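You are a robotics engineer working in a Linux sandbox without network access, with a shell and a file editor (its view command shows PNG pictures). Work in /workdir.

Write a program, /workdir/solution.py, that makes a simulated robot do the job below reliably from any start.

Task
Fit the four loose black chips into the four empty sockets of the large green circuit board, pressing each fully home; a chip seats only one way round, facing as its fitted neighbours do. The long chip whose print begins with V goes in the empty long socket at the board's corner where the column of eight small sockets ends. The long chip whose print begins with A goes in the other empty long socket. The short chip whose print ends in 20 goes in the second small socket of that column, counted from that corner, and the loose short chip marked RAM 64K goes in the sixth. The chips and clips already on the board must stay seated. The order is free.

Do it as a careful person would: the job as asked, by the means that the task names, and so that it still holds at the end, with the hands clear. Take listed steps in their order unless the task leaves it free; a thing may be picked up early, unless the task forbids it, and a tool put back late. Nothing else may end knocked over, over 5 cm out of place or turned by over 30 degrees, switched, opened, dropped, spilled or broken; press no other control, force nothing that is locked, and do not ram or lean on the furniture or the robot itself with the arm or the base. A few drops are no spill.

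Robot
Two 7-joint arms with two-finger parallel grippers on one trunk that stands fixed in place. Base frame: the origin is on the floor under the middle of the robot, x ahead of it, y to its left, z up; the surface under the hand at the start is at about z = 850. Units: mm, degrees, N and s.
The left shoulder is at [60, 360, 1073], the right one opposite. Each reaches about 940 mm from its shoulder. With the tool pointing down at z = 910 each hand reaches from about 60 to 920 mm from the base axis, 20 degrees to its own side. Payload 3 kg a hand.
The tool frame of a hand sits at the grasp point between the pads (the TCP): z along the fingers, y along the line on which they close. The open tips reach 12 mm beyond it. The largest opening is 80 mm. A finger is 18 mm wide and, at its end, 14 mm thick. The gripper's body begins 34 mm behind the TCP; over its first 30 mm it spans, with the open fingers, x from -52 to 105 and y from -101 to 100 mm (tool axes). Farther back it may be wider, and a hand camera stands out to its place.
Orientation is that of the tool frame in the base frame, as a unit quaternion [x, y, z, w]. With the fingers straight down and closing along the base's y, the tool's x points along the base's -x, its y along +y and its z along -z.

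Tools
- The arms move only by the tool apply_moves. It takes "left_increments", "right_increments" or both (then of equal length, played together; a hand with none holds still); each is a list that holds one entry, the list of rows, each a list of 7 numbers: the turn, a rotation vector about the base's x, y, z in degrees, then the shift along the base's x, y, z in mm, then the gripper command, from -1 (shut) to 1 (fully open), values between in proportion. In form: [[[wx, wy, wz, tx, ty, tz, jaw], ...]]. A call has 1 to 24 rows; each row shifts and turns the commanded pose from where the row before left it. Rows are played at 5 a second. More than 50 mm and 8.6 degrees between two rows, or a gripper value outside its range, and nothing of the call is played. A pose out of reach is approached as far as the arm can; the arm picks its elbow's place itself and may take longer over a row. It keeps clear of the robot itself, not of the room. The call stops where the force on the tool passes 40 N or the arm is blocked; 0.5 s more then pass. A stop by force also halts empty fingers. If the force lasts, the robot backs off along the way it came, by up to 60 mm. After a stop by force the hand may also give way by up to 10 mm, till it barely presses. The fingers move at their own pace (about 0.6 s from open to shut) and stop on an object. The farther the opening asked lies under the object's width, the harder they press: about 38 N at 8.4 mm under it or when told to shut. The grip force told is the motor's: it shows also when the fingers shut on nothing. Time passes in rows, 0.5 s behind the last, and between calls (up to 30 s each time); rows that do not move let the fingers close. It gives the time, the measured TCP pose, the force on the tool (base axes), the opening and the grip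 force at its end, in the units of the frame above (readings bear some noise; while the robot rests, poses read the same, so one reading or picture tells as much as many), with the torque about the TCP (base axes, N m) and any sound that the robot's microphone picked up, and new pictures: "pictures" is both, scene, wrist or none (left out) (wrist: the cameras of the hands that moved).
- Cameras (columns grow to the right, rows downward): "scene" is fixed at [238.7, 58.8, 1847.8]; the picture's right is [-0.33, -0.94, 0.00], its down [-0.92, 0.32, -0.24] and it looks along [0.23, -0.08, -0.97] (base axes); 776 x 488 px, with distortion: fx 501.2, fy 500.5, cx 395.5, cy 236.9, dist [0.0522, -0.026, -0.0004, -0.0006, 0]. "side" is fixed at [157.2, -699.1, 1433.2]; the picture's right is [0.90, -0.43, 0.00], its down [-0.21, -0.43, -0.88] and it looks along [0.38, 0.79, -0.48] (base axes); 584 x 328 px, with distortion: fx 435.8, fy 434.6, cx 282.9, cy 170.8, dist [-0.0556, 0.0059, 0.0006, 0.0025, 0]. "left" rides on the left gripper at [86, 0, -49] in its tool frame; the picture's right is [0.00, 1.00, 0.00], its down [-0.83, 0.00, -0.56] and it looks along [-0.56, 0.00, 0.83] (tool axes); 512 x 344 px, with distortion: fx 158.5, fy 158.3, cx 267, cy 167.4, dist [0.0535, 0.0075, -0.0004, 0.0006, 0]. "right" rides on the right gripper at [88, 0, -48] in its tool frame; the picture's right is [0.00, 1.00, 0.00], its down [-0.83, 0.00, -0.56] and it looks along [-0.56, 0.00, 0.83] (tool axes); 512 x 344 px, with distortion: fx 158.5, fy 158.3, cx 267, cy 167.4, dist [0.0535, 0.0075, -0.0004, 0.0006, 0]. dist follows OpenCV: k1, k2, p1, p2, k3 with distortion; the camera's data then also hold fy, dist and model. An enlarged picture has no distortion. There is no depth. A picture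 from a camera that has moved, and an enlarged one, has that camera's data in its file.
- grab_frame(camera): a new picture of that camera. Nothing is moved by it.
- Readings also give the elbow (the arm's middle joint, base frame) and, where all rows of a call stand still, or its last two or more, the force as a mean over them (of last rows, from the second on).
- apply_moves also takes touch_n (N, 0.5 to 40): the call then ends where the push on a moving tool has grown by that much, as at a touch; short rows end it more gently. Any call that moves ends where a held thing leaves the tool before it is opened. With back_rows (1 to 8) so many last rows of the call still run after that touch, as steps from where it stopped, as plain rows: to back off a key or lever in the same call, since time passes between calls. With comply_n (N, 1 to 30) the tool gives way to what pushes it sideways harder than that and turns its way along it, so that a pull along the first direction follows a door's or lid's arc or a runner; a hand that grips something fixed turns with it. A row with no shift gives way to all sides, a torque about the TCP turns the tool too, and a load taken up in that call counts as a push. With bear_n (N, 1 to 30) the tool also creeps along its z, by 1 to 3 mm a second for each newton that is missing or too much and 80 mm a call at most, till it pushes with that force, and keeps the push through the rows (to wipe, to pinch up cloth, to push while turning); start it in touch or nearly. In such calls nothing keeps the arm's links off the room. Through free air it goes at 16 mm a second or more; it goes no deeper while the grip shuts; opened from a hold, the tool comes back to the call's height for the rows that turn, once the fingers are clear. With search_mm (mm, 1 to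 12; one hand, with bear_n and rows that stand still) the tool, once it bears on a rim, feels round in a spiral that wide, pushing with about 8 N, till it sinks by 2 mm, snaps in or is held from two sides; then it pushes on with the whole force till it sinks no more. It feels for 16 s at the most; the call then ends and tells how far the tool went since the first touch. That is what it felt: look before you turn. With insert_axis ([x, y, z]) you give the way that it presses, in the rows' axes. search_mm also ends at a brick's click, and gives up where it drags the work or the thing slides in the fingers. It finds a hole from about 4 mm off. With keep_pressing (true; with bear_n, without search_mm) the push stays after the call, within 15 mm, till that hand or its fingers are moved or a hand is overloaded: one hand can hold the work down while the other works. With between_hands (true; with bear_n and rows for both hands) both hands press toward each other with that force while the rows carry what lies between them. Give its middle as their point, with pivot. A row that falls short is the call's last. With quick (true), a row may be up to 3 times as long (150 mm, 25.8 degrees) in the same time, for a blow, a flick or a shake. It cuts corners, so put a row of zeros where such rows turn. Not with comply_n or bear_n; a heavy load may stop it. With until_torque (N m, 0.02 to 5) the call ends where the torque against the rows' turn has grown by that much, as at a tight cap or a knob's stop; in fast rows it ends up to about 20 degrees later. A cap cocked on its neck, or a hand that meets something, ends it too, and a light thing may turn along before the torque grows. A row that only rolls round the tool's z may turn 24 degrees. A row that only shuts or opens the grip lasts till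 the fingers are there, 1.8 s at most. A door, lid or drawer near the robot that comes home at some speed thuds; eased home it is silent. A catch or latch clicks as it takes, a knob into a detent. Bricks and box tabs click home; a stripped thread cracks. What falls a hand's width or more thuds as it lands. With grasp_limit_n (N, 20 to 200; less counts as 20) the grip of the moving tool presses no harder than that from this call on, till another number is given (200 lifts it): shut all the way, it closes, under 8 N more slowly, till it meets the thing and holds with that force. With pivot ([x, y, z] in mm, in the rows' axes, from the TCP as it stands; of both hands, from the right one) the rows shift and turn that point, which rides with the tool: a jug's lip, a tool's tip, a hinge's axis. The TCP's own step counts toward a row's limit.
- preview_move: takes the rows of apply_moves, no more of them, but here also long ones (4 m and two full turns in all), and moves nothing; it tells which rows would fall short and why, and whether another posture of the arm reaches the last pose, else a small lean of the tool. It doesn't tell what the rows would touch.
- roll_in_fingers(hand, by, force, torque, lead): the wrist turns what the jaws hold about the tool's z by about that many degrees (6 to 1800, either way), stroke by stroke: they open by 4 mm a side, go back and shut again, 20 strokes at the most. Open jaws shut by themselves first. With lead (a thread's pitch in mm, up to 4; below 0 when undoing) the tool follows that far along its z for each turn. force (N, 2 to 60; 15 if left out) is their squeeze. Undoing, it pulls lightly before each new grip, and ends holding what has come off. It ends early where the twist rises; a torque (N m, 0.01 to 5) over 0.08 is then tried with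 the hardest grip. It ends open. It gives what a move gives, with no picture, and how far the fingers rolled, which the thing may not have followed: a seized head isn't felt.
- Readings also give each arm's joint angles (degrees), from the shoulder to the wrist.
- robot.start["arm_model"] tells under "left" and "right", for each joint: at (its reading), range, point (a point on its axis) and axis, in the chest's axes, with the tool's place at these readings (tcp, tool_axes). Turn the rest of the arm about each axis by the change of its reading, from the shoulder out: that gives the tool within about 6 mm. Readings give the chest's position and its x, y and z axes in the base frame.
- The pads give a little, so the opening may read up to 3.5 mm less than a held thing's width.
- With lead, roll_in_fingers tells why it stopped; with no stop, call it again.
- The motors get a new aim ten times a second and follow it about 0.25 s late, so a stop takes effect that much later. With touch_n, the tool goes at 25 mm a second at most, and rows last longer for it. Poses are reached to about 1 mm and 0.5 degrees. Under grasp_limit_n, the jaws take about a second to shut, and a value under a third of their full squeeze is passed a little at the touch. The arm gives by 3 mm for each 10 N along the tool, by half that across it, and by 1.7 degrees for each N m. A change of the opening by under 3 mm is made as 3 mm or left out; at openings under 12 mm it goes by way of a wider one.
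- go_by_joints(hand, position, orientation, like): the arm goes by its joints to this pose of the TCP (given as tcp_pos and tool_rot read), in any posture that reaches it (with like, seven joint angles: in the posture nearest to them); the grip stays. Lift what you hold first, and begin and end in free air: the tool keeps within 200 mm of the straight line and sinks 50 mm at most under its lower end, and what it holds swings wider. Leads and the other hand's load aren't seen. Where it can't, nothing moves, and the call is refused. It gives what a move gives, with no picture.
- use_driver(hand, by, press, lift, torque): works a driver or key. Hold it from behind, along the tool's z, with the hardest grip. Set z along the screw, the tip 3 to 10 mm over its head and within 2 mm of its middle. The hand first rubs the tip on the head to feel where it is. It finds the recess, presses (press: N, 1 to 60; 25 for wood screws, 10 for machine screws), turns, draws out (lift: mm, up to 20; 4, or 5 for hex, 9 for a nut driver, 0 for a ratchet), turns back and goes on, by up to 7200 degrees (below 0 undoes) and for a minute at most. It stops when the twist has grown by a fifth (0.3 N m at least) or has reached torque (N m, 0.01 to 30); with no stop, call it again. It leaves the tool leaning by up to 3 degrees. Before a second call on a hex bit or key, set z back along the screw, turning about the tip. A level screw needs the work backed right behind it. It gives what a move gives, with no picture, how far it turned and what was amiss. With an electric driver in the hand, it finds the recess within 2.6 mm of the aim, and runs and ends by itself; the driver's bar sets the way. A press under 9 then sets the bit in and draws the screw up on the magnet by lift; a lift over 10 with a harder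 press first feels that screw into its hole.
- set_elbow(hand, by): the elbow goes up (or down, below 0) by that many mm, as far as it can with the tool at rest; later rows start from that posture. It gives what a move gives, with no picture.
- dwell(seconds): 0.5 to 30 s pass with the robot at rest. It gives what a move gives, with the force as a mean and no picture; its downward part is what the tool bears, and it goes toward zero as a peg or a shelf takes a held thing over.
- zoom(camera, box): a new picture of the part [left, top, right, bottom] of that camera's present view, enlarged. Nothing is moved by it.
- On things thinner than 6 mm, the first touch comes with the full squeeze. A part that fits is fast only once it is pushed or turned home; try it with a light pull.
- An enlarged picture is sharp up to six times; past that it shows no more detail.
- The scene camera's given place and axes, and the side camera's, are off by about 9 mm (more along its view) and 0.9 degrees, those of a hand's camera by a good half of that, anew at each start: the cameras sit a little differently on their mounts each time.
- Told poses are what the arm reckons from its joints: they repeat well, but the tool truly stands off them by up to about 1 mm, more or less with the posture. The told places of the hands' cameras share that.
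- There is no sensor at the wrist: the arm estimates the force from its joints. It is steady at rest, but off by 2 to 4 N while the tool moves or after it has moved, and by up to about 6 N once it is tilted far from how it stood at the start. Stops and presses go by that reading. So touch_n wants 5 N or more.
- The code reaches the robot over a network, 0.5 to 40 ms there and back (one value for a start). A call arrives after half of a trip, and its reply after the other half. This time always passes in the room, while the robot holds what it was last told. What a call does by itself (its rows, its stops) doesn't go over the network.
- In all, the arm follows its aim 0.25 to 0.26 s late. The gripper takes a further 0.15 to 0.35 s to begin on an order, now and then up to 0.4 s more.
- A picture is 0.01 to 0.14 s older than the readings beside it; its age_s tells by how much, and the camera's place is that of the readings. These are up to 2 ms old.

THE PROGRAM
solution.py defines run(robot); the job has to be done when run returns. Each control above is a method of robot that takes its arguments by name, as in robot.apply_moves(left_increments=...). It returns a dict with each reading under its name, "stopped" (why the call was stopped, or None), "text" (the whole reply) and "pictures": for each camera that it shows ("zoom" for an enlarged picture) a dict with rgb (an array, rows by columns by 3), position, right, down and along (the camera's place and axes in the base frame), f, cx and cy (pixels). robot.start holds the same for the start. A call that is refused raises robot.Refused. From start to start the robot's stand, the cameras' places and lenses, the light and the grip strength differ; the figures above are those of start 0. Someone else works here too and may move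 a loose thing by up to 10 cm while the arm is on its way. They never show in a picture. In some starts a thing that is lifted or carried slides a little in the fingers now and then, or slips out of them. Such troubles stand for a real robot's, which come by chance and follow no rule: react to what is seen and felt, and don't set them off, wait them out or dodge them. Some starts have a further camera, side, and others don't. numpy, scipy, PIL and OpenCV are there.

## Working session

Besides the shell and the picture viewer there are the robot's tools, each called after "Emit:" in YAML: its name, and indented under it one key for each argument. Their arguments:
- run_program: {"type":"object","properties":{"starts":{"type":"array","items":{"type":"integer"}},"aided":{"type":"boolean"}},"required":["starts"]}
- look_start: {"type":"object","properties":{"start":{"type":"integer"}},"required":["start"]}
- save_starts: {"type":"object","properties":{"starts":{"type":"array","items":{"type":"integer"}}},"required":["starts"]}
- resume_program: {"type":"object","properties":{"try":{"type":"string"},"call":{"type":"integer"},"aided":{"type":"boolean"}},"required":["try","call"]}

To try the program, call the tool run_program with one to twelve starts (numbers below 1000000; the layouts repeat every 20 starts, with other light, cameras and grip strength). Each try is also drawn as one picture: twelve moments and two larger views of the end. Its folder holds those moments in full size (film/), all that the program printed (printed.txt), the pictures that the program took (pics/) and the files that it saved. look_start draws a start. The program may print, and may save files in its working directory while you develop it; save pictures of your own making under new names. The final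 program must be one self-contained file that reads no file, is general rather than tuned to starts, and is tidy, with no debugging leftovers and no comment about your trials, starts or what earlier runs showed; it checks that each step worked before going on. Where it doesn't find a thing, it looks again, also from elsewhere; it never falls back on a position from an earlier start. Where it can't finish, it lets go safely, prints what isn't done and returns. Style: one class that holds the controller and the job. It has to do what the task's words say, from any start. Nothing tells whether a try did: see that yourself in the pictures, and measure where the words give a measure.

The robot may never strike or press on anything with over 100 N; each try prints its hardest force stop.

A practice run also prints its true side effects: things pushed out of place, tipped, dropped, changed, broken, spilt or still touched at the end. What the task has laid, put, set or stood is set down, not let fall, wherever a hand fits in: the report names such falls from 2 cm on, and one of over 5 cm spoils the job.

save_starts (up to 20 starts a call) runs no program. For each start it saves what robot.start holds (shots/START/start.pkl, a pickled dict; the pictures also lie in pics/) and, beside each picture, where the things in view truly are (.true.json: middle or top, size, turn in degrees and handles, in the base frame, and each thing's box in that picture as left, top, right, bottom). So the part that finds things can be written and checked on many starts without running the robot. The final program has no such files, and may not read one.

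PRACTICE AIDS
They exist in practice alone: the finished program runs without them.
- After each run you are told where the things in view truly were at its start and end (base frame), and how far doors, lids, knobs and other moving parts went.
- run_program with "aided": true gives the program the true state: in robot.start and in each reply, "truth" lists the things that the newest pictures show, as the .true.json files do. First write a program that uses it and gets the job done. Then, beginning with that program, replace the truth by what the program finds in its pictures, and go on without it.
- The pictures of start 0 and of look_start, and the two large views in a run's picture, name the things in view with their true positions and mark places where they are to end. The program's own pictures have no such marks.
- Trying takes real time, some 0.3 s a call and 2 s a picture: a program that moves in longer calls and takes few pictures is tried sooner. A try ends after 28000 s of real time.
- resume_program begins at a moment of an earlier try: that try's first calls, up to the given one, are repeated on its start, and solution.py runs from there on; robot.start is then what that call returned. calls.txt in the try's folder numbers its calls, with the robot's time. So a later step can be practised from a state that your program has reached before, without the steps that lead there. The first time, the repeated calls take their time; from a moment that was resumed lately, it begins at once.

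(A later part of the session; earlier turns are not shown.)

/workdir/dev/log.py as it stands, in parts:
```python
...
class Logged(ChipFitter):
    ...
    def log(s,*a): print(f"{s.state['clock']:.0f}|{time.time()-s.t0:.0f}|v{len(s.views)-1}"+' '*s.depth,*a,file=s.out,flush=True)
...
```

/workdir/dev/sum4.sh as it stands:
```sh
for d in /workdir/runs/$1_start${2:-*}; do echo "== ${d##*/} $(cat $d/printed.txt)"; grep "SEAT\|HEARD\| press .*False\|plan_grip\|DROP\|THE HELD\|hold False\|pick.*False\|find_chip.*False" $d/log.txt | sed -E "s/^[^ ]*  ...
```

Emit:
run_program:
  starts: [100,101,102,103,104,105,106,107,108,109,110,111]

```text
start 100: the program ran to its end; ended at 226 s after 181 calls; force stops 0; side effects: none; picture: runs/024_start100/film.png
truly, at the start (base frame, mm): circuit board middle [693.0, -66.0, 865.0], turned -90.0 degrees; tester socket lever middle [585.0, 339.0, 901.0], turned to 0.0 degrees (shut 0.0, open 85.0); test key middle [592.0, 280.0, 878.0], slid to -0.0 (shut 0.0, open 2.0); block battery middle [670.0, 319.0, 888.0], turned -90.0 degrees; memory chip tester middle [618.0, 310.0, 872.0], turned -90.0 degrees; block battery middle [652.0, 386.0, 858.0], turned -6.0 degrees; colour trimmer middle [633.0, 94.0, 860.0], turned to 40.0 degrees (shut 0.0, open 240.0); eraser timer dial middle [724.0, 388.0, 884.0], turned to 0.0 degrees (shut 0.0, open 270.0); spare memory chip middle [470.0, 150.0, 853.0], turned -90.0 degrees; U16 memory chip middle [654.0, 86.0, 861.0], turned -90.0 degrees; U14 memory chip middle [679.0, 86.0, 861.0], turned -90.0 degrees; windowed chip middle [591.0, 428.0, 859.0], turned -87.0 degrees; U13 memory chip middle [692.0, 86.0, 861.0], turned -90.0 degrees; eraser start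 key middle [732.0, 434.0, 909.0], slid to -0.0 (shut 0.0, open 2.0); windowed chip middle [553.0, 428.0, 859.0], turned -92.0 degrees; U12 memory chip middle [705.0, 86.0, 861.0], turned -90.0 degrees
truly, at the end (base frame, mm): circuit board middle [694.0, -66.0, 865.0], turned -90.0 degrees; tester socket lever middle [585.0, 339.0, 901.0], turned to 0.0 degrees (shut 0.0, open 85.0); red test probe middle [534.0, -416.0, 856.0], turned -90.0 degrees; windowed chip middle [553.0, 428.0, 859.0], turned -92.0 degrees; red banana plug middle [566.0, -395.0, 855.0], turned 63.0 degrees; chip tray middle [572.0, 450.0, 854.0], turned -90.0 degrees; windowed chip middle [591.0, 428.0, 859.0], turned -87.0 degrees; black test probe middle [606.0, -416.0, 856.0], turned -90.0 degrees; test key middle [592.0, 280.0, 878.0], slid to -0.0 (shut 0.0, open 2.0); black banana plug middle [638.0, -395.0, 855.0], turned 82.0 degrees; memory chip tester middle [618.0, 310.0, 872.0], turned -90.0 degrees; block battery middle [652.0, 386.0, 858.0], turned -6.0 degrees; block battery middle [670.0, 319.0, 888.0], turned -90.0 degrees; flux brush middle [542.0, 650.0, 860.0], turned -86.0 degrees; battery cell middle [495.0, -650.0, 857.0], turned -82.0 degrees; brass wool tip cleaner middle [695.0, -422.0, 864.0], turned -90.0 degrees
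truly, parts that move: tester socket lever turns from 0 (shut) to 85 (open) degrees: 0 at the start, 0 to 0 on the way, 0 at the end; test key slides from 0 (shut) to 2 (open) mm: -0 at the start, -0 to -0 on the way, -0 at the end; colour trimmer turns from 0 (shut) to 240 (open) degrees: 40 at the start, 40 to 40 on the way, 40 at the end; eraser timer dial turns from 0 (shut) to 270 (open) degrees: 0 at the start, 0 to 0 on the way, 0 at the end; eraser start key slides from 0 (shut) to 2 (open) mm: -0 at the start, -0 to -0 on the way, -0 at the end; channel switch slides from 0 (shut) to 4 (open) mm: 0 at the start, 0 to 0 on the way, 0 at the end; board power switch turns from 0 (shut) to 22 (open) degrees: -0 at the start, -0 to -0 on the way, -0 at the end

start 101: the program ran to its end; ended at 203 s after 158 calls; force stops 0; side effects: none; picture: runs/024_start101/film.png
truly, at the start (base frame, mm): circuit board middle [643.0, -116.0, 865.0], turned -90.0 degrees; tester socket lever middle [535.0, 289.0, 901.0], turned to 0.0 degrees (shut 0.0, open 85.0); test key middle [542.0, 230.0, 878.0], slid to -0.0 (shut 0.0, open 2.0); processor chip middle [572.0, -126.0, 861.0], turned -90.0 degrees; block battery middle [620.0, 269.0, 888.0], turned -90.0 degrees; memory chip tester middle [568.0, 260.0, 872.0], turned -90.0 degrees; sound chip middle [400.0, -100.0, 854.0], turned -90.0 degrees; display chip middle [572.0, -63.0, 861.0], turned -90.0 degrees; red banana plug middle [516.0, -445.0, 855.0], turned 63.0 degrees; colour trimmer middle [583.0, 44.0, 860.0], turned to 40.0 degrees (shut 0.0, open 240.0); spare memory chip middle [420.0, 100.0, 853.0], turned -90.0 degrees; U16 memory chip middle [604.0, 36.0, 861.0],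 turned -90.0 degrees; black banana plug middle [588.0, -445.0, 855.0], turned 82.0 degrees; block battery middle [602.0, 336.0, 858.0], turned -6.0 degrees; red crocodile clip middle [662.0, -58.0, 886.0], turned -90.0 degrees; U14 memory chip middle [629.0, 36.0, 861.0], turned -90.0 degrees
truly, at the end (base frame, mm): circuit board middle [645.0, -117.0, 865.0], turned -90.0 degrees; windowed chip middle [503.0, 378.0, 859.0], turned -92.0 degrees; red test probe middle [484.0, -466.0, 856.0], turned -90.0 degrees; tester socket lever middle [535.0, 289.0, 901.0], turned to 0.0 degrees (shut 0.0, open 85.0); red banana plug middle [516.0, -445.0, 855.0], turned 63.0 degrees; chip tray middle [522.0, 400.0, 854.0], turned -90.0 degrees; windowed chip middle [541.0, 378.0, 859.0], turned -87.0 degrees; black test probe middle [556.0, -466.0, 856.0], turned -90.0 degrees; black banana plug middle [588.0, -445.0, 855.0], turned 82.0 degrees; flux brush middle [492.0, 600.0, 860.0], turned -86.0 degrees; block battery middle [602.0, 336.0, 858.0], turned -6.0 degrees; eraser start key middle [682.0, 384.0, 909.0], slid to -0.0 (shut 0.0, open 2.0); cartridge middle [609.0, 523.0, 860.0], turned -85.0 degrees; test key middle [542.0, 230.0, 878.0], slid to -0.0 (shut 0.0, open 2.0); memory chip tester middle [568.0, 260.0, 872.0], turned -90.0 degrees; brass wool tip cleaner middle [645.0, -472.0, 864.0], turned -90.0 degrees
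truly, parts that move: tester socket lever turns from 0 (shut) to 85 (open) degrees: 0 at the start, 0 to 0 on the way, 0 at the end; test key slides from 0 (shut) to 2 (open) mm: -0 at the start, -0 to -0 on the way, -0 at the end; colour trimmer turns from 0 (shut) to 240 (open) degrees: 40 at the start, 40 to 40 on the way, 40 at the end; eraser start key slides from 0 (shut) to 2 (open) mm: -0 at the start, -0 to -0 on the way, -0 at the end; channel switch slides from 0 (shut) to 4 (open) mm: 0 at the start, 0 to 0 on the way, 0 at the end; board power switch turns from 0 (shut) to 22 (open) degrees: -0 at the start, -0 to -0 on the way, -0 at the end

start 102: the program ran to its end; ended at 203 s after 158 calls; force stops 0; side effects: none; picture: runs/024_start102/film.png
truly, at the start (base frame, mm): circuit board middle [693.0, -116.0, 865.0], turned -90.0 degrees; tester socket lever middle [585.0, 289.0, 901.0], turned to 0.0 degrees (shut 0.0, open 85.0); test key middle [592.0, 230.0, 878.0], slid to -0.0 (shut 0.0, open 2.0); spare memory chip middle [470.0, 100.0, 853.0], turned -90.0 degrees; memory chip tester middle [618.0, 260.0, 872.0], turned -90.0 degrees; block battery middle [670.0, 269.0, 888.0], turned -90.0 degrees; U11 memory chip middle [400.0, 60.0, 853.0], turned -90.0 degrees; processor chip middle [622.0, -126.0, 861.0], turned -90.0 degrees; red banana plug middle [566.0, -445.0, 855.0], turned 63.0 degrees; windowed chip middle [553.0, 378.0, 859.0], turned -92.0 degrees; video chip middle [450.0, 0.0, 854.0], turned -90.0 degrees; colour trimmer middle [633.0, 44.0, 860.0], turned to 40.0 degrees (shut 0.0, open 240.0); black banana plug middle [638.0, -445.0, 855.0], turned 82.0 degrees; windowed chip middle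 [591.0, 378.0, 859.0], turned -87.0 degrees; red test probe middle [534.0, -466.0, 856.0], turned -90.0 degrees; block battery middle [652.0, 336.0, 858.0], turned -6.0 degrees
truly, at the end (base frame, mm): circuit board middle [694.0, -116.0, 865.0], turned -90.0 degrees; red test probe middle [534.0, -466.0, 856.0], turned -90.0 degrees; windowed chip middle [553.0, 378.0, 859.0], turned -92.0 degrees; red banana plug middle [566.0, -445.0, 855.0], turned 63.0 degrees; tester socket lever middle [585.0, 289.0, 901.0], turned to 0.0 degrees (shut 0.0, open 85.0); chip tray middle [572.0, 400.0, 854.0], turned -90.0 degrees; windowed chip middle [591.0, 378.0, 859.0], turned -87.0 degrees; black test probe middle [606.0, -466.0, 856.0], turned -90.0 degrees; flux brush middle [542.0, 600.0, 860.0], turned -86.0 degrees; black banana plug middle [638.0, -445.0, 855.0], turned 82.0 degrees; test key middle [592.0, 230.0, 878.0], slid to -0.0 (shut 0.0, open 2.0); block battery middle [652.0, 336.0, 858.0], turned -6.0 degrees; memory chip tester middle [618.0, 260.0, 872.0], turned -90.0 degrees; cartridge middle [659.0, 523.0, 860.0], turned -85.0 degrees; block battery middle [670.0, 269.0, 888.0], turned -90.0 degrees; eraser start key middle [732.0, 384.0, 909.0], slid to -0.0 (shut 0.0, open 2.0)
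truly, parts that move: tester socket lever turns from 0 (shut) to 85 (open) degrees: 0 at the start, 0 to 0 on the way, 0 at the end; test key slides from 0 (shut) to 2 (open) mm: -0 at the start, -0 to -0 on the way, -0 at the end; colour trimmer turns from 0 (shut) to 240 (open) degrees: 40 at the start, 40 to 40 on the way, 40 at the end; eraser start key slides from 0 (shut) to 2 (open) mm: -0 at the start, -0 to -0 on the way, -0 at the end; channel switch slides from 0 (shut) to 4 (open) mm: 0 at the start, 0 to 0 on the way, 0 at the end; board power switch turns from 0 (shut) to 22 (open) degrees: -0 at the start, -0 to -0 on the way, -0 at the end

start 103: the program ran to its end; ended at 202 s after 158 calls; force stops 0; side effects: none; picture: runs/024_start103/film.png
truly, at the start (base frame, mm): circuit board middle [693.0, -66.0, 865.0], turned -90.0 degrees; test key middle [592.0, 280.0, 878.0], slid to -0.0 (shut 0.0, open 2.0); processor chip middle [622.0, -76.0, 861.0], turned -90.0 degrees; memory chip tester middle [618.0, 310.0, 872.0], turned -90.0 degrees; spare memory chip middle [470.0, 150.0, 853.0], turned -90.0 degrees; block battery middle [670.0, 319.0, 888.0], turned -90.0 degrees; sound chip middle [450.0, -50.0, 854.0], turned -90.0 degrees; display chip middle [622.0, -13.0, 861.0], turned -90.0 degrees; windowed chip middle [553.0, 428.0, 859.0], turned -92.0 degrees; U11 memory chip middle [400.0, 110.0, 853.0], turned -90.0 degrees; windowed chip middle [591.0, 428.0, 859.0], turned -87.0 degrees; red banana plug middle [566.0, -395.0, 855.0], turned 63.0 degrees; red crocodile clip middle [712.0, -8.0, 886.0], turned -90.0 degrees; block battery middle [652.0, 386.0, 858.0], turned -6.0 degrees; chip tray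 middle [572.0, 450.0, 854.0], turned -90.0 degrees; black banana plug middle [638.0, -395.0, 855.0], turned 82.0 degrees
truly, at the end (base frame, mm): circuit board middle [694.0, -66.0, 865.0], turned -90.0 degrees; red test probe middle [534.0, -416.0, 856.0], turned -90.0 degrees; windowed chip middle [553.0, 428.0, 859.0], turned -92.0 degrees; red banana plug middle [566.0, -395.0, 855.0], turned 63.0 degrees; chip tray middle [572.0, 450.0, 854.0], turned -90.0 degrees; windowed chip middle [591.0, 428.0, 859.0], turned -87.0 degrees; black test probe middle [606.0, -416.0, 856.0], turned -90.0 degrees; test key middle [592.0, 280.0, 878.0], slid to -0.0 (shut 0.0, open 2.0); memory chip tester middle [618.0, 310.0, 872.0], turned -90.0 degrees; black banana plug middle [638.0, -395.0, 855.0], turned 82.0 degrees; block battery middle [652.0, 386.0, 858.0], turned -6.0 degrees; block battery middle [670.0, 319.0, 888.0], turned -90.0 degrees; flux brush middle [542.0, 650.0, 860.0], turned -86.0 degrees; battery cell middle [495.0, -650.0, 857.0], turned -82.0 degrees; eraser start key middle [732.0, 434.0, 909.0], slid to -0.0 (shut 0.0, open 2.0); brass wool tip cleaner middle [695.0, -422.0, 864.0], turned -90.0 degrees
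truly, parts that move: test key slides from 0 (shut) to 2 (open) mm: -0 at the start, -0 to -0 on the way, -0 at the end; tester socket lever turns from 0 (shut) to 85 (open) degrees: 0 at the start, 0 to 0 on the way, 0 at the end; eraser start key slides from 0 (shut) to 2 (open) mm: -0 at the start, -0 to -0 on the way, -0 at the end; channel switch slides from 0 (shut) to 4 (open) mm: 0 at the start, 0 to 0 on the way, 0 at the end; colour trimmer turns from 0 (shut) to 240 (open) degrees: 40 at the start, 40 to 40 on the way, 40 at the end; board power switch turns from 0 (shut) to 22 (open) degrees: -0 at the start, -0 to -0 on the way, -0 at the end

start 104: the program ran to its end; ended at 207 s after 158 calls; force stops 0; side effects: none; picture: runs/024_start104/film.png
truly, at the start (base frame, mm): circuit board middle [643.0, -116.0, 865.0], turned -90.0 degrees; block battery middle [620.0, 270.0, 888.0], turned -90.0 degrees; tester socket lever middle [535.0, 290.0, 901.0], turned to 0.0 degrees (shut 0.0, open 85.0); eraser timer dial middle [674.0, 338.0, 884.0], turned to 0.0 degrees (shut 0.0, open 270.0); eraser start key middle [682.0, 384.0, 909.0], slid to -0.0 (shut 0.0, open 2.0); test key middle [542.0, 230.0, 878.0], slid to -0.0 (shut 0.0, open 2.0); memory chip tester middle [568.0, 260.0, 872.0], turned -90.0 degrees; ultraviolet eraser middle [741.0, 384.0, 889.0], turned -90.0 degrees; jumper clip middle [761.0, 179.0, 855.0], turned -90.0 degrees; block battery middle [602.0, 336.0, 858.0], turned -6.0 degrees; black banana plug middle [588.0, -445.0, 855.0], turned 82.0 degrees; red banana plug middle [516.0, -445.0, 855.0], turned 63.0 degrees; jumper clip middle [793.0, 189.0, 855.0], turned -90.0 degrees; black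 test probe middle [556.0, -466.0, 856.0], turned -90.0 degrees; red jumper lead middle [762.0, 113.0, 856.0]; brass wool tip cleaner middle [645.0, -472.0, 864.0], turned -90.0 degrees
truly, at the end (base frame, mm): circuit board middle [644.0, -117.0, 865.0], turned -90.0 degrees; windowed chip middle [503.0, 378.0, 859.0], turned -92.0 degrees; tester socket lever middle [535.0, 290.0, 901.0], turned to 0.0 degrees (shut 0.0, open 85.0); red test probe middle [484.0, -466.0, 856.0], turned -90.0 degrees; red banana plug middle [516.0, -445.0, 855.0], turned 63.0 degrees; chip tray middle [522.0, 400.0, 854.0], turned -90.0 degrees; windowed chip middle [541.0, 378.0, 859.0], turned -87.0 degrees; black test probe middle [556.0, -466.0, 856.0], turned -90.0 degrees; black banana plug middle [588.0, -445.0, 855.0], turned 82.0 degrees; flux brush middle [492.0, 600.0, 860.0], turned -86.0 degrees; block battery middle [602.0, 336.0, 858.0], turned -6.0 degrees; eraser start key middle [682.0, 384.0, 909.0], slid to -0.0 (shut 0.0, open 2.0); cartridge middle [609.0, 523.0, 860.0], turned -85.0 degrees; test key middle [542.0, 230.0, 878.0], slid to -0.0 (shut 0.0, open 2.0); memory chip tester middle [568.0, 260.0, 872.0], turned -90.0 degrees; block battery middle [620.0, 270.0, 888.0], turned -90.0 degrees
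truly, parts that move: tester socket lever turns from 0 (shut) to 85 (open) degrees: 0 at the start, 0 to 0 on the way, 0 at the end; eraser timer dial turns from 0 (shut) to 270 (open) degrees: 0 at the start, 0 to 0 on the way, 0 at the end; eraser start key slides from 0 (shut) to 2 (open) mm: -0 at the start, -0 to -0 on the way, -0 at the end; test key slides from 0 (shut) to 2 (open) mm: -0 at the start, -0 to -0 on the way, -0 at the end; channel switch slides from 0 (shut) to 4 (open) mm: 0 at the start, 0 to 0 on the way, 0 at the end; colour trimmer turns from 0 (shut) to 240 (open) degrees: 40 at the start, 40 to 40 on the way, 40 at the end; board power switch turns from 0 (shut) to 22 (open) degrees: -0 at the start, -0 to -0 on the way, -0 at the end

start 105: the program ran to its end; ended at 205 s after 158 calls; force stops 0; side effects: none; picture: runs/024_start105/film.png
truly, at the start (base frame, mm): circuit board middle [693.0, -116.0, 865.0], turned -90.0 degrees; block battery middle [670.0, 270.0, 888.0], turned -90.0 degrees; tester socket lever middle [585.0, 290.0, 901.0], turned to 0.0 degrees (shut 0.0, open 85.0); test key middle [592.0, 230.0, 878.0], slid to -0.0 (shut 0.0, open 2.0); black banana plug middle [638.0, -445.0, 855.0], turned 82.0 degrees; processor chip middle [622.0, -126.0, 861.0], turned -90.0 degrees; red banana plug middle [566.0, -445.0, 855.0], turned 63.0 degrees; memory chip tester middle [618.0, 260.0, 872.0], turned -90.0 degrees; brass wool tip cleaner middle [695.0, -472.0, 864.0], turned -90.0 degrees; reading glasses middle [794.0, -395.0, 858.0], turned -102.0 degrees; black test probe middle [606.0, -466.0, 856.0], turned -90.0 degrees; eraser timer dial middle [724.0, 338.0, 884.0], turned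 to 0.0 degrees (shut 0.0, open 270.0); red test probe middle [534.0, -466.0, 856.0], turned -90.0 degrees; silicone work mat middle [738.0, -112.0, 852.0], turned -91.0 degrees; eraser start key middle [732.0, 384.0, 909.0], slid to -0.0 (shut 0.0, open 2.0); block battery middle [652.0, 336.0, 858.0], turned -6.0 degrees
truly, at the end (base frame, mm): circuit board middle [695.0, -117.0, 865.0], turned -90.0 degrees; red test probe middle [534.0, -466.0, 856.0], turned -90.0 degrees; windowed chip middle [553.0, 378.0, 859.0], turned -92.0 degrees; red banana plug middle [566.0, -445.0, 855.0], turned 63.0 degrees; tester socket lever middle [585.0, 290.0, 901.0], turned to 0.0 degrees (shut 0.0, open 85.0); chip tray middle [572.0, 400.0, 854.0], turned -90.0 degrees; windowed chip middle [591.0, 378.0, 859.0], turned -87.0 degrees; black test probe middle [606.0, -466.0, 856.0], turned -90.0 degrees; flux brush middle [542.0, 600.0, 860.0], turned -86.0 degrees; black banana plug middle [638.0, -445.0, 855.0], turned 82.0 degrees; test key middle [592.0, 230.0, 878.0], slid to -0.0 (shut 0.0, open 2.0); block battery middle [652.0, 336.0, 858.0], turned -6.0 degrees; memory chip tester middle [618.0, 260.0, 872.0], turned -90.0 degrees; cartridge middle [659.0, 523.0, 860.0], turned -85.0 degrees; block battery middle [670.0, 270.0, 888.0], turned -90.0 degrees; eraser start key middle [732.0, 384.0, 909.0], slid to -0.0 (shut 0.0, open 2.0)
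truly, parts that move: tester socket lever turns from 0 (shut) to 85 (open) degrees: 0 at the start, 0 to 0 on the way, 0 at the end; test key slides from 0 (shut) to 2 (open) mm: -0 at the start, -0 to -0 on the way, -0 at the end; eraser timer dial turns from 0 (shut) to 270 (open) degrees: 0 at the start, 0 to 0 on the way, 0 at the end; eraser start key slides from 0 (shut) to 2 (open) mm: -0 at the start, -0 to -0 on the way, -0 at the end; channel switch slides from 0 (shut) to 4 (open) mm: 0 at the start, 0 to 0 on the way, 0 at the end; colour trimmer turns from 0 (shut) to 240 (open) degrees: 40 at the start, 40 to 40 on the way, 40 at the end; board power switch turns from 0 (shut) to 22 (open) degrees: -0 at the start, -0 to -0 on the way, -0 at the end

start 106: the program ran to its end; ended at 204 s after 158 calls; force stops 0; side effects: none; picture: runs/024_start106/film.png
truly, at the start (base frame, mm): circuit board middle [693.0, -66.0, 865.0], turned -90.0 degrees; tester socket lever middle [585.0, 339.0, 901.0], turned to 0.0 degrees (shut 0.0, open 85.0); test key middle [592.0, 280.0, 878.0], slid to -0.0 (shut 0.0, open 2.0); block battery middle [670.0, 319.0, 888.0], turned -90.0 degrees; memory chip tester middle [618.0, 310.0, 872.0], turned -90.0 degrees; block battery middle [652.0, 386.0, 858.0], turned -6.0 degrees; windowed chip middle [553.0, 428.0, 859.0], turned -92.0 degrees; windowed chip middle [591.0, 428.0, 859.0], turned -87.0 degrees; eraser timer dial middle [724.0, 388.0, 884.0], turned to 0.0 degrees (shut 0.0, open 270.0); eraser start key middle [732.0, 434.0, 909.0], slid to -0.0 (shut 0.0, open 2.0); processor chip middle [622.0, -76.0, 861.0], turned -90.0 degrees; spare memory chip middle [470.0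, 150.0, 853.0], turned -90.0 degrees; sound chip middle [450.0, -50.0, 854.0], turned -90.0 degrees; chip tray middle [572.0, 450.0, 854.0], turned -90.0 degrees; red banana plug middle [566.0, -395.0, 855.0], turned 63.0 degrees; U16 memory chip middle [654.0, 86.0, 861.0], turned -90.0 degrees
truly, at the end (base frame, mm): circuit board middle [695.0, -66.0, 865.0], turned -90.0 degrees; tester socket lever middle [585.0, 339.0, 901.0], turned to 0.0 degrees (shut 0.0, open 85.0); red test probe middle [534.0, -416.0, 856.0], turned -90.0 degrees; windowed chip middle [553.0, 428.0, 859.0], turned -92.0 degrees; red banana plug middle [566.0, -395.0, 855.0], turned 63.0 degrees; chip tray middle [572.0, 450.0, 854.0], turned -90.0 degrees; windowed chip middle [591.0, 428.0, 859.0], turned -87.0 degrees; black test probe middle [606.0, -416.0, 856.0], turned -90.0 degrees; test key middle [592.0, 280.0, 878.0], slid to -0.0 (shut 0.0, open 2.0); memory chip tester middle [618.0, 310.0, 872.0], turned -90.0 degrees; black banana plug middle [638.0, -395.0, 855.0], turned 82.0 degrees; block battery middle [652.0, 386.0, 858.0], turned -6.0 degrees; block battery middle [670.0, 319.0, 888.0], turned -90.0 degrees; flux brush middle [542.0, 650.0, 860.0], turned -86.0 degrees; battery cell middle [495.0, -650.0, 857.0], turned -82.0 degrees; eraser start key middle [732.0, 434.0, 909.0], slid to -0.0 (shut 0.0, open 2.0)
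truly, parts that move: tester socket lever turns from 0 (shut) to 85 (open) degrees: 0 at the start, 0 to 0 on the way, 0 at the end; test key slides from 0 (shut) to 2 (open) mm: -0 at the start, -0 to -0 on the way, -0 at the end; eraser timer dial turns from 0 (shut) to 270 (open) degrees: 0 at the start, 0 to 0 on the way, 0 at the end; eraser start key slides from 0 (shut) to 2 (open) mm: -0 at the start, -0 to -0 on the way, -0 at the end; channel switch slides from 0 (shut) to 4 (open) mm: 0 at the start, 0 to 0 on the way, 0 at the end; board power switch turns from 0 (shut) to 22 (open) degrees: -0 at the start, -0 to -0 on the way, -0 at the end; colour trimmer turns from 0 (shut) to 240 (open) degrees: 40 at the start, 40 to 40 on the way, 40 at the end

start 107: the program ran to its end; ended at 211 s after 177 calls; force stops 0; side effects: none; picture: runs/024_start107/film.png
truly, at the start (base frame, mm): circuit board middle [643.0, -116.0, 865.0], turned -90.0 degrees; block battery middle [620.0, 269.0, 888.0], turned -90.0 degrees; test key middle [542.0, 230.0, 878.0], slid to -0.0 (shut 0.0, open 2.0); memory chip tester middle [568.0, 260.0, 872.0], turned -90.0 degrees; processor chip middle [572.0, -126.0, 861.0], turned -90.0 degrees; eraser timer dial middle [674.0, 338.0, 884.0], turned to 0.0 degrees (shut 0.0, open 270.0); eraser start key middle [682.0, 384.0, 909.0], slid to -0.0 (shut 0.0, open 2.0); block battery middle [602.0, 336.0, 858.0], turned -6.0 degrees; colour trimmer middle [583.0, 44.0, 860.0], turned to 40.0 degrees (shut 0.0, open 240.0); display chip middle [572.0, -63.0, 861.0], turned -90.0 degrees; U16 memory chip middle [604.0, 36.0, 861.0], turned -90.0 degrees; red crocodile clip middle [662.0,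 -58.0, 886.0], turned -90.0 degrees; U14 memory chip middle [629.0, 36.0, 861.0], turned -90.0 degrees; windowed chip middle [541.0, 378.0, 859.0], turned -87.0 degrees; U13 memory chip middle [642.0, 36.0, 861.0], turned -90.0 degrees; U12 memory chip middle [655.0, 36.0, 861.0], turned -90.0 degrees
truly, at the end (base frame, mm): circuit board middle [644.0, -116.0, 865.0], turned -90.0 degrees; windowed chip middle [503.0, 378.0, 859.0], turned -92.0 degrees; red test probe middle [484.0, -466.0, 856.0], turned -90.0 degrees; tester socket lever middle [535.0, 289.0, 901.0], turned to 0.0 degrees (shut 0.0, open 85.0); red banana plug middle [516.0, -445.0, 855.0], turned 63.0 degrees; chip tray middle [522.0, 400.0, 854.0], turned -90.0 degrees; windowed chip middle [541.0, 378.0, 859.0], turned -87.0 degrees; black test probe middle [556.0, -466.0, 856.0], turned -90.0 degrees; black banana plug middle [588.0, -445.0, 855.0], turned 82.0 degrees; flux brush middle [492.0, 600.0, 860.0], turned -86.0 degrees; block battery middle [602.0, 336.0, 858.0], turned -6.0 degrees; eraser start key middle [682.0, 384.0, 909.0], slid to -0.0 (shut 0.0, open 2.0); cartridge middle [609.0, 523.0, 860.0], turned -85.0 degrees; test key middle [542.0, 230.0, 878.0], slid to -0.0 (shut 0.0, open 2.0); memory chip tester middle [568.0, 260.0, 872.0], turned -90.0 degrees; block battery middle [620.0, 269.0, 888.0], turned -90.0 degrees
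truly, parts that move: test key slides from 0 (shut) to 2 (open) mm: -0 at the start, -0 to -0 on the way, -0 at the end; eraser timer dial turns from 0 (shut) to 270 (open) degrees: 0 at the start, 0 to 0 on the way, 0 at the end; eraser start key slides from 0 (shut) to 2 (open) mm: -0 at the start, -0 to -0 on the way, -0 at the end; colour trimmer turns from 0 (shut) to 240 (open) degrees: 40 at the start, 40 to 40 on the way, 40 at the end; tester socket lever turns from 0 (shut) to 85 (open) degrees: 0 at the start, 0 to 0 on the way, 0 at the end; channel switch slides from 0 (shut) to 4 (open) mm: 0 at the start, 0 to 0 on the way, 0 at the end; board power switch turns from 0 (shut) to 22 (open) degrees: -0 at the start, -0 to -0 on the way, -0 at the end

start 108: the program ran to its end; ended at 204 s after 158 calls; force stops 0; side effects: none; picture: runs/024_start108/film.png
truly, at the start (base frame, mm): circuit board middle [693.0, -116.0, 865.0], turned -90.0 degrees; tester socket lever middle [585.0, 289.0, 901.0], turned to 0.0 degrees (shut 0.0, open 85.0); test key middle [592.0, 230.0, 878.0], slid to -0.0 (shut 0.0, open 2.0); spare memory chip middle [470.0, 100.0, 853.0], turned -90.0 degrees; memory chip tester middle [618.0, 260.0, 872.0], turned -90.0 degrees; block battery middle [670.0, 269.0, 888.0], turned -90.0 degrees; U11 memory chip middle [400.0, 60.0, 853.0], turned -90.0 degrees; black banana plug middle [638.0, -445.0, 855.0], turned 82.0 degrees; red banana plug middle [566.0, -445.0, 855.0], turned 63.0 degrees; processor chip middle [622.0, -126.0, 861.0], turned -90.0 degrees; black test probe middle [606.0, -466.0, 856.0], turned -90.0 degrees; windowed chip middle [553.0, 378.0, 859.0], turned -92.0 degrees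; brass wool tip cleaner middle [695.0, -472.0, 864.0], turned -90.0 degrees; video chip middle [450.0, 0.0, 854.0], turned -90.0 degrees; colour trimmer middle [633.0, 44.0, 860.0], turned to 40.0 degrees (shut 0.0, open 240.0); windowed chip middle [591.0, 378.0, 859.0], turned -87.0 degrees
truly, at the end (base frame, mm): circuit board middle [694.0, -116.0, 865.0], turned -90.0 degrees; red test probe middle [534.0, -466.0, 856.0], turned -90.0 degrees; windowed chip middle [553.0, 378.0, 859.0], turned -92.0 degrees; red banana plug middle [566.0, -445.0, 855.0], turned 63.0 degrees; tester socket lever middle [585.0, 289.0, 901.0], turned to 0.0 degrees (shut 0.0, open 85.0); chip tray middle [572.0, 400.0, 854.0], turned -90.0 degrees; windowed chip middle [591.0, 378.0, 859.0], turned -87.0 degrees; black test probe middle [606.0, -466.0, 856.0], turned -90.0 degrees; flux brush middle [542.0, 600.0, 860.0], turned -86.0 degrees; black banana plug middle [638.0, -445.0, 855.0], turned 82.0 degrees; test key middle [592.0, 230.0, 878.0], slid to -0.0 (shut 0.0, open 2.0); block battery middle [652.0, 336.0, 858.0], turned -6.0 degrees; memory chip tester middle [618.0, 260.0, 872.0], turned -90.0 degrees; cartridge middle [659.0, 523.0, 860.0], turned -85.0 degrees; block battery middle [670.0, 269.0, 888.0], turned -90.0 degrees; eraser start key middle [732.0, 384.0, 909.0], slid to -0.0 (shut 0.0, open 2.0)
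truly, parts that move: tester socket lever turns from 0 (shut) to 85 (open) degrees: 0 at the start, 0 to 0 on the way, 0 at the end; test key slides from 0 (shut) to 2 (open) mm: -0 at the start, -0 to -0 on the way, -0 at the end; colour trimmer turns from 0 (shut) to 240 (open) degrees: 40 at the start, 40 to 40 on the way, 40 at the end; eraser start key slides from 0 (shut) to 2 (open) mm: -0 at the start, -0 to -0 on the way, -0 at the end; channel switch slides from 0 (shut) to 4 (open) mm: 0 at the start, 0 to 0 on the way, 0 at the end; board power switch turns from 0 (shut) to 22 (open) degrees: -0 at the start, -0 to -0 on the way, -0 at the end

start 109: the program ran to its end; ended at 232 s after 190 calls; force stops 0; side effects: none; picture: runs/024_start109/film.png
truly, at the start (base frame, mm): circuit board middle [693.0, -66.0, 865.0], turned -90.0 degrees; tester socket lever middle [585.0, 339.0, 901.0], turned to 0.0 degrees (shut 0.0, open 85.0); test key middle [592.0, 280.0, 878.0], slid to -0.0 (shut 0.0, open 2.0); memory chip tester middle [618.0, 310.0, 872.0], turned -90.0 degrees; spare memory chip middle [470.0, 150.0, 853.0], turned -90.0 degrees; block battery middle [670.0, 319.0, 888.0], turned -90.0 degrees; processor chip middle [622.0, -76.0, 861.0], turned -90.0 degrees; colour trimmer middle [633.0, 94.0, 860.0], turned to 40.0 degrees (shut 0.0, open 240.0); red crocodile clip middle [712.0, -8.0, 886.0], turned -90.0 degrees; U16 memory chip middle [654.0, 86.0, 861.0], turned -90.0 degrees; display chip middle [622.0, -13.0, 861.0], turned -90.0 degrees; U11 memory chip middle [400.0, 110.0, 853.0], turned -90.0 degrees; silicone work mat middle [738.0, -62.0, 852.0], turned -91.0 degrees; U14 memory chip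 middle [679.0, 86.0, 861.0], turned -90.0 degrees; video chip middle [450.0, 50.0, 854.0], turned -90.0 degrees; block battery middle [652.0, 386.0, 858.0], turned -6.0 degrees
truly, at the end (base frame, mm): circuit board middle [695.0, -67.0, 865.0], turned -90.0 degrees; tester socket lever middle [585.0, 339.0, 901.0], turned to 0.0 degrees (shut 0.0, open 85.0); red test probe middle [534.0, -416.0, 856.0], turned -90.0 degrees; windowed chip middle [553.0, 428.0, 859.0], turned -92.0 degrees; red banana plug middle [566.0, -395.0, 855.0], turned 63.0 degrees; chip tray middle [572.0, 450.0, 854.0], turned -90.0 degrees; windowed chip middle [591.0, 428.0, 859.0], turned -87.0 degrees; black test probe middle [606.0, -416.0, 856.0], turned -90.0 degrees; test key middle [592.0, 280.0, 878.0], slid to -0.0 (shut 0.0, open 2.0); black banana plug middle [638.0, -395.0, 855.0], turned 82.0 degrees; memory chip tester middle [618.0, 310.0, 872.0], turned -90.0 degrees; block battery middle [652.0, 386.0, 858.0], turned -6.0 degrees; block battery middle [670.0, 319.0, 888.0], turned -90.0 degrees; flux brush middle [542.0, 650.0, 860.0], turned -86.0 degrees; battery cell middle [495.0, -650.0, 857.0], turned -82.0 degrees; brass wool tip cleaner middle [695.0, -422.0, 864.0], turned -90.0 degrees
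truly, parts that move: tester socket lever turns from 0 (shut) to 85 (open) degrees: 0 at the start, 0 to 0 on the way, 0 at the end; test key slides from 0 (shut) to 2 (open) mm: -0 at the start, -0 to -0 on the way, -0 at the end; colour trimmer turns from 0 (shut) to 240 (open) degrees: 40 at the start, 40 to 40 on the way, 40 at the end; eraser start key slides from 0 (shut) to 2 (open) mm: -0 at the start, -0 to -0 on the way, -0 at the end; channel switch slides from 0 (shut) to 4 (open) mm: 0 at the start, 0 to 0 on the way, 0 at the end; board power switch turns from 0 (shut) to 22 (open) degrees: -0 at the start, -0 to -0 on the way, -0 at the end

start 110: the program ran to its end; ended at 199 s after 158 calls; force stops 0; side effects: none; picture: runs/024_start110/film.png
truly, at the start (base frame, mm): circuit board middle [643.0, -116.0, 865.0], turned -90.0 degrees; block battery middle [620.0, 270.0, 888.0], turned -90.0 degrees; tester socket lever middle [535.0, 290.0, 901.0], turned to 0.0 degrees (shut 0.0, open 85.0); test key middle [542.0, 230.0, 878.0], slid to -0.0 (shut 0.0, open 2.0); eraser timer dial middle [674.0, 338.0, 884.0], turned to 0.0 degrees (shut 0.0, open 270.0); memory chip tester middle [568.0, 260.0, 872.0], turned -90.0 degrees; eraser start key middle [682.0, 384.0, 909.0], slid to -0.0 (shut 0.0, open 2.0); block battery middle [602.0, 336.0, 858.0], turned -6.0 degrees; ultraviolet eraser middle [741.0, 384.0, 889.0], turned -90.0 degrees; windowed chip middle [541.0, 378.0, 859.0], turned -87.0 degrees; windowed chip middle [503.0, 378.0, 859.0], turned -92.0 degrees; eraser drawer middle [716.0, 410.0, 869.0], slid to 0.0 (shut 0.0, open 85.0); jumper clip middle [761.0, 179.0, 855.0], turned -90.0 degrees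; chip tray middle [522.0, 400.0, 854.0], turned -90.0 degrees; jumper clip middle [793.0, 189.0, 855.0], turned -90.0 degrees; red jumper lead middle [762.0, 113.0, 856.0]
truly, at the end (base frame, mm): circuit board middle [644.0, -116.0, 865.0], turned -90.0 degrees; windowed chip middle [503.0, 378.0, 859.0], turned -92.0 degrees; tester socket lever middle [535.0, 290.0, 901.0], turned to 0.0 degrees (shut 0.0, open 85.0); red test probe middle [484.0, -466.0, 856.0], turned -90.0 degrees; red banana plug middle [516.0, -445.0, 855.0], turned 63.0 degrees; chip tray middle [522.0, 400.0, 854.0], turned -90.0 degrees; windowed chip middle [541.0, 378.0, 859.0], turned -87.0 degrees; black test probe middle [556.0, -466.0, 856.0], turned -90.0 degrees; black banana plug middle [588.0, -445.0, 855.0], turned 82.0 degrees; flux brush middle [492.0, 600.0, 860.0], turned -86.0 degrees; block battery middle [602.0, 336.0, 858.0], turned -6.0 degrees; eraser start key middle [682.0, 384.0, 909.0], slid to -0.0 (shut 0.0, open 2.0); cartridge middle [609.0, 523.0, 860.0], turned -85.0 degrees; test key middle [542.0, 230.0, 878.0], slid to -0.0 (shut 0.0, open 2.0); memory chip tester middle [568.0, 260.0, 872.0], turned -90.0 degrees; block battery middle [620.0, 270.0, 888.0], turned -90.0 degrees
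truly, parts that move: tester socket lever turns from 0 (shut) to 85 (open) degrees: 0 at the start, 0 to 0 on the way, 0 at the end; test key slides from 0 (shut) to 2 (open) mm: -0 at the start, -0 to -0 on the way, -0 at the end; eraser timer dial turns from 0 (shut) to 270 (open) degrees: 0 at the start, 0 to 0 on the way, 0 at the end; eraser start key slides from 0 (shut) to 2 (open) mm: -0 at the start, -0 to -0 on the way, -0 at the end; eraser drawer slides from 0 (shut) to 85 (open) mm: 0 at the start, 0 to 0 on the way, 0 at the end; channel switch slides from 0 (shut) to 4 (open) mm: 0 at the start, 0 to 0 on the way, 0 at the end; colour trimmer turns from 0 (shut) to 240 (open) degrees: 40 at the start, 40 to 40 on the way, 40 at the end; board power switch turns from 0 (shut) to 22 (open) degrees: -0 at the start, -0 to -0 on the way, -0 at the end

start 111: the program ran to its end; ended at 206 s after 158 calls; force stops 0; side effects: none; picture: runs/024_start111/film.png
truly, at the start (base frame, mm): circuit board middle [693.0, -116.0, 865.0], turned -90.0 degrees; tester socket lever middle [585.0, 290.0, 901.0], turned to 0.0 degrees (shut 0.0, open 85.0); block battery middle [670.0, 270.0, 888.0], turned -90.0 degrees; test key middle [592.0, 230.0, 878.0], slid to -0.0 (shut 0.0, open 2.0); memory chip tester middle [618.0, 260.0, 872.0], turned -90.0 degrees; eraser start key middle [732.0, 384.0, 909.0], slid to -0.0 (shut 0.0, open 2.0); eraser timer dial middle [724.0, 338.0, 884.0], turned to 0.0 degrees (shut 0.0, open 270.0); block battery middle [652.0, 336.0, 858.0], turned -6.0 degrees; windowed chip middle [591.0, 378.0, 859.0], turned -87.0 degrees; windowed chip middle [553.0, 378.0, 859.0], turned -92.0 degrees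; chip tray middle [572.0, 400.0, 854.0], turned -90.0 degrees; ultraviolet eraser middle [791.0, 384.0, 889.0], turned -90.0 degrees; sound chip middle [450.0, -100.0, 854.0], turned -90.0 degrees; eraser drawer middle [766.0, 410.0, 869.0], slid to 0.0 (shut 0.0, open 85.0); colour trimmer middle [633.0, 45.0, 860.0], turned to 40.0 degrees (shut 0.0, open 240.0); spare memory chip middle [470.0, 100.0, 853.0], turned -90.0 degrees
truly, at the end (base frame, mm): circuit board middle [694.0, -116.0, 865.0], turned -90.0 degrees; red test probe middle [534.0, -466.0, 856.0], turned -90.0 degrees; windowed chip middle [553.0, 378.0, 859.0], turned -92.0 degrees; red banana plug middle [566.0, -445.0, 855.0], turned 63.0 degrees; tester socket lever middle [585.0, 290.0, 901.0], turned to 0.0 degrees (shut 0.0, open 85.0); chip tray middle [572.0, 400.0, 854.0], turned -90.0 degrees; windowed chip middle [591.0, 378.0, 859.0], turned -87.0 degrees; black test probe middle [606.0, -466.0, 856.0], turned -90.0 degrees; flux brush middle [542.0, 600.0, 860.0], turned -86.0 degrees; black banana plug middle [638.0, -445.0, 855.0], turned 82.0 degrees; test key middle [592.0, 230.0, 878.0], slid to -0.0 (shut 0.0, open 2.0); block battery middle [652.0, 336.0, 858.0], turned -6.0 degrees; memory chip tester middle [618.0, 260.0, 872.0], turned -90.0 degrees; cartridge middle [659.0, 523.0, 860.0], turned -85.0 degrees; block battery middle [670.0, 270.0, 888.0], turned -90.0 degrees; eraser start key middle [732.0, 384.0, 909.0], slid to -0.0 (shut 0.0, open 2.0)
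truly, parts that move: tester socket lever turns from 0 (shut) to 85 (open) degrees: 0 at the start, 0 to 0 on the way, 0 at the end; test key slides from 0 (shut) to 2 (open) mm: -0 at the start, -0 to -0 on the way, -0 at the end; eraser start key slides from 0 (shut) to 2 (open) mm: -0 at the start, -0 to -0 on the way, -0 at the end; eraser timer dial turns from 0 (shut) to 270 (open) degrees: 0 at the start, 0 to 0 on the way, 0 at the end; eraser drawer slides from 0 (shut) to 85 (open) mm: 0 at the start, 0 to 0 on the way, 0 at the end; colour trimmer turns from 0 (shut) to 240 (open) degrees: 40 at the start, 40 to 40 on the way, 40 at the end; channel switch slides from 0 (shut) to 4 (open) mm: 0 at the start, 0 to 0 on the way, 0 at the end; board power switch turns from 0 (shut) to 22 (open) degrees: -0 at the start, -0 to -0 on the way, -0 at the end
```

```bash
cd /workdir; sh dev/sum4.sh 024
```

```text
== 024_start100 
G(449,50)t0 T0;SEAT V(1.4 -0.3 -0.2);28  snap;G(469,149)t1 F0;SEAT 20(-0.5 0.8 -0.1);6  snap;G(399,109)t0 F0;LEFT;G(511,146)t1 F0;SEAT 64K(-0.3 1.1 -0.1);6  snap;G(450,-50)t1 T0;SEAT A(-0.5 -0.1 -0.3);6  snap;
== 024_start101 
G(399,0)t0 T0;SEAT V(1.4 -0.4 -0.1);28  snap;G(419,100)t0 F0;SEAT 20(-0.9 0.2 -4.6);6  snap;G(348,60)t1 F0;SEAT 64K(-0.4 -0.1 -0.4);6  snap;G(399,-100)t1 T0;SEAT A(-1.0 -0.5 -0.2);6  snap;
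== 024_start102 
G(449,-0)t1 T0;SEAT V(0.8 -0.1 -0.3);6  snap;G(470,100)t0 F0;SEAT 20(0.3 0.5 -0;6  snap;G(400,60)t0 F0;SEAT 64K(0.8 0.4 -0.2);6  snap;G(449,-100)t0 T0;SEAT A(-1.5 -0.1 0;6  snap;
== 024_start103 
G(449,50)t1 T0; snap;SEAT V(0.3 -0.2 -0.4);G(468,149)t1 F0;SEAT 20(-0.4 -0.0 -0.1);6  snap;G(399,109)t1 F0;SEAT 64K(-0.2 0.7 -0.2);6  snap;G(450,-50)t1 T0;SEAT A(-0.8 0.3 -0.4);28  snap;
== 024_start104 
G(400,-0)t1 T0;SEAT V(0.4 -0.7 -1.6);28  snap;G(420,100)t1 F0;SEAT 20(-0.0 -0.6 -0;6  snap;G(350,59)t0 F0;SEAT 64K(0.6 0.1 -0.4);6  snap;G(400,-100)t1 T0;SEAT A(-1.0 0.1 -0.6);6  snap;
== 024_start105 
G(450,0)t0 T0;SEAT V(0.9 0.1 0.8);6  snap;G(470,100)t1 F0;SEAT 20(-0.3 -0.0 -0.5);6  snap;G(399,60)t0 F0;SEAT 64K(-0.3 0.4 0.1);6  snap;G(450,-100)t1 T0;SEAT A(-1.0 0.1 -0.2);28  snap;
== 024_start106 
G(450,49)t1 T0;SEAT V(0.4 -0.6 -0.1);6  snap;G(470,150)t1 F0;SEAT 20(0.3 0.1 0;6  snap;G(400,109)t1 F0;SEAT 64K(0.7 -0.2 0.3);6  snap;G(449,-49)t0 T0;SEAT A(-0.1 -0.9 1.8);6  snap;
== 024_start107 
G(400,-0)t1 T0;SEAT V(1.0 0.0 1.2);28  snap;G(420,100)t1 F0;SEAT 20(0.2 0.0 0;6  snap;G(350,60)t0 F0;SEAT 64K(-0.1 -0.3 -0.1);6  snap;G(400,-100)t0 T0;SEAT A(-0.8 -0.3 -0.1);6  snap;
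== 024_start108 
G(450,-0)t1 T0;SEAT V(0.9 0.2 0;28  snap;G(470,99)t1 F0;SEAT 20(0.4 -0.0 0.6);6  snap;G(400,60)t0 F0;SEAT 64K(0.1 -0.2 -0;6  snap;G(450,-100)t1 T0;SEAT A(-0.6 -0.1 -0;6  snap;
== 024_start109 
G(450,50)t1 T0;SEAT V(-0.1 -1.2 1;28  snap;G(469,150)t2 F0;LEFT;G(654,142)t1 F0;SEAT 20(0.9 0.1 0.3);6  snap;G(399,110)t0 F0;SEAT 64K(-0.8 -0.6 -5.7);6  snap;G(450,-49)t0 T0;SEAT A(-0.1 -0.1 0.2);6  snap;
== 024_start110 
G(400,-0)t1 T0;SEAT V(0.9 -0.2 0.2);28  snap;G(420,100)t0 F0;SEAT 20(0.7 -0.2 0.3);6  snap;G(350,59)t0 F0;SEAT 64K(1.2 0.0 -0.6);6  snap;G(399,-100)t0 T0;SEAT A(-0.8 -0.5 0.5);6  snap;
== 024_start111 
G(450,-0)t1 T0;SEAT V(0.1 -0.0 -0.3);6  snap;G(471,100)t1 F0;SEAT 20(0.1 1.6 -3.4);6  snap;G(400,60)t1 F0;SEAT 64K(-0.8 -0.7 -0.6);6  snap;G(450,-99)t1 T0;SEAT A(0.5 -1.1 0.1);28  snap;
```

```bash
cd /workdir
cat > dev/marg.py <<'E'
import sys,glob,re,numpy as np
for d in sorted(glob.glob(f'/workdir/runs/{sys.argv[1]}_start*')):
    L=open(d+'/log.txt').read().split('\n')
    lk=[float(l.split()[-1]) for l in L if ' likeness ' in l]; lk=np.sort(np.array(lk).reshape(-1,2),1)
    ns=[abs(float(l.split()[-1])) for l in L if 'notch_sign' in l]
    hq=[float(l.split('q')[-1]) for l in L if ' hold ' in l]
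    qs=[];b=0
    for l in L:
        if ' fit ' in l: b=max(b,float(l.split(',')[-1]))
        if ' locate ' in l: qs.append(b); b=0
    print(d[-3:],'like min best %.2f gap %.2f'%(lk[:,1].min(),(lk[:,1]-lk[:,0]).min()),'notch',np.round(sorted(ns)[:3],2),'hold',min(hq),'fit',sorted(qs)[:3],[l.split()[1] for l in L if l.endswith('False') and 'set_on' not in l])
E
python dev/marg.py 024; grep -v "play\| fit " runs/024_start107/log.txt | head -24 | cut -c1-140
```

```text
100 like min best 0.54 gap 0.17 notch [0.7  0.7  0.72] hold 0.73 fit [0.83, 0.85, 0.88] []
101 like min best 0.70 gap 0.33 notch [0.67 0.67 0.68] hold 0.78 fit [0.75, 0.83, 0.84] []
102 like min best 0.78 gap 0.40 notch [0.69 0.69 0.72] hold 0.78 fit [0.79, 0.81, 0.86] []
103 like min best 0.53 gap 0.19 notch [0.71 0.71 0.72] hold 0.77 fit [0.78, 0.84, 0.85] []
104 like min best 0.66 gap 0.26 notch [0.69 0.72 0.73] hold 0.69 fit [0.77, 0.8, 0.82] []
105 like min best 0.65 gap 0.29 notch [0.7  0.71 0.72] hold 0.79 fit [0.67, 0.82, 0.84] []
106 like min best 0.68 gap 0.32 notch [0.69 0.7  0.73] hold 0.74 fit [0.84, 0.85, 0.85] []
107 like min best 0.80 gap 0.50 notch [0.65 0.69 0.72] hold 0.75 fit [0.84, 0.85, 0.86] []
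108 like min best 0.77 gap 0.44 notch [0.68 0.69 0.7 ] hold 0.76 fit [0.74, 0.8, 0.88] []
109 like min best 0.56 gap 0.25 notch [0.7  0.72 0.73] hold 0.76 fit [0.84, 0.85, 0.87] []
110 like min best 0.82 gap 0.49 notch [0.65 0.67 0.68] hold 0.57 fit [0.79, 0.83, 0.86] []
111 like min best 0.62 gap 0.27 notch [0.7  0.73 0.74] hold 0.77 fit [0.84, 0.85, 0.85] []
3|7|v1 calibrate  = True
7|15|v3 calibrate  = True
9|18|v4  green_outline view = [181. 105.][653.6 -89.6 862.0 0.0 0.0 89.3]
12|39|v5  green_outline view = [178.5 104. ][642.5 -112.1 862.0 0.0 0.0 89.9]
17|47|v6  green_outline view = [181.  104.9][653.7 -89.6 862.0 0.0 0.0 89.3]
21|69|v7  green_outline view = [179.5 105. ][643.5 -112.6 862.0 0.0 0.0 89.9]
21|70|v7  name_sockets  = V:L[570.9 0.6 862.0 0.0 0.0 90.9] 20:S[615.5 36.0 862.0 0.0 0.0 89.9] 64K:S[667.6 35.9 862.0 0.0 0.0 89.9] A:L[603
21|70|v7 survey_board  = True
35|94|v9    locate S[420.9 99.7 856.0 0.0 0.0 90.0],6 = view
35|94|v9    notch_sign  = 0.64980865
35|94|v9    likeness 2x,20,True = 0.93
35|94|v9    likeness 2x,64K,True = 0.28
35|94|v9   identify S[420.9 99.7 856.0 0.0 0.0 90.0] = True
37|97|v10    locate S[351.1 59.7 856.0 0.0 0.0 90.0],6 = view
37|97|v10    notch_sign  = 0.72235537
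37|97|v10    likeness 2x,20,True = 0.27
37|97|v10    likeness 2x,64K,True = 0.82
37|97|v10   identify S[351.1 59.7 856.0 0.0 0.0 90.0] = True
41|103|v11    locate L[401.3 -99.7 856.0 0.0 0.0 90.0],6 = view
41|103|v11    notch_sign  = 0.92715454
41|103|v11    likeness 6x,V,False = 0.33
41|103|v11    likeness 6x,A,False = 0.91
41|103|v11   identify L[401.3 -99.7 856.0 0.0 0.0 90.0] = True
44|106|v12    locate L[401.3 -0.0 856.0 0.0 0.0 90.0],6 = view
```

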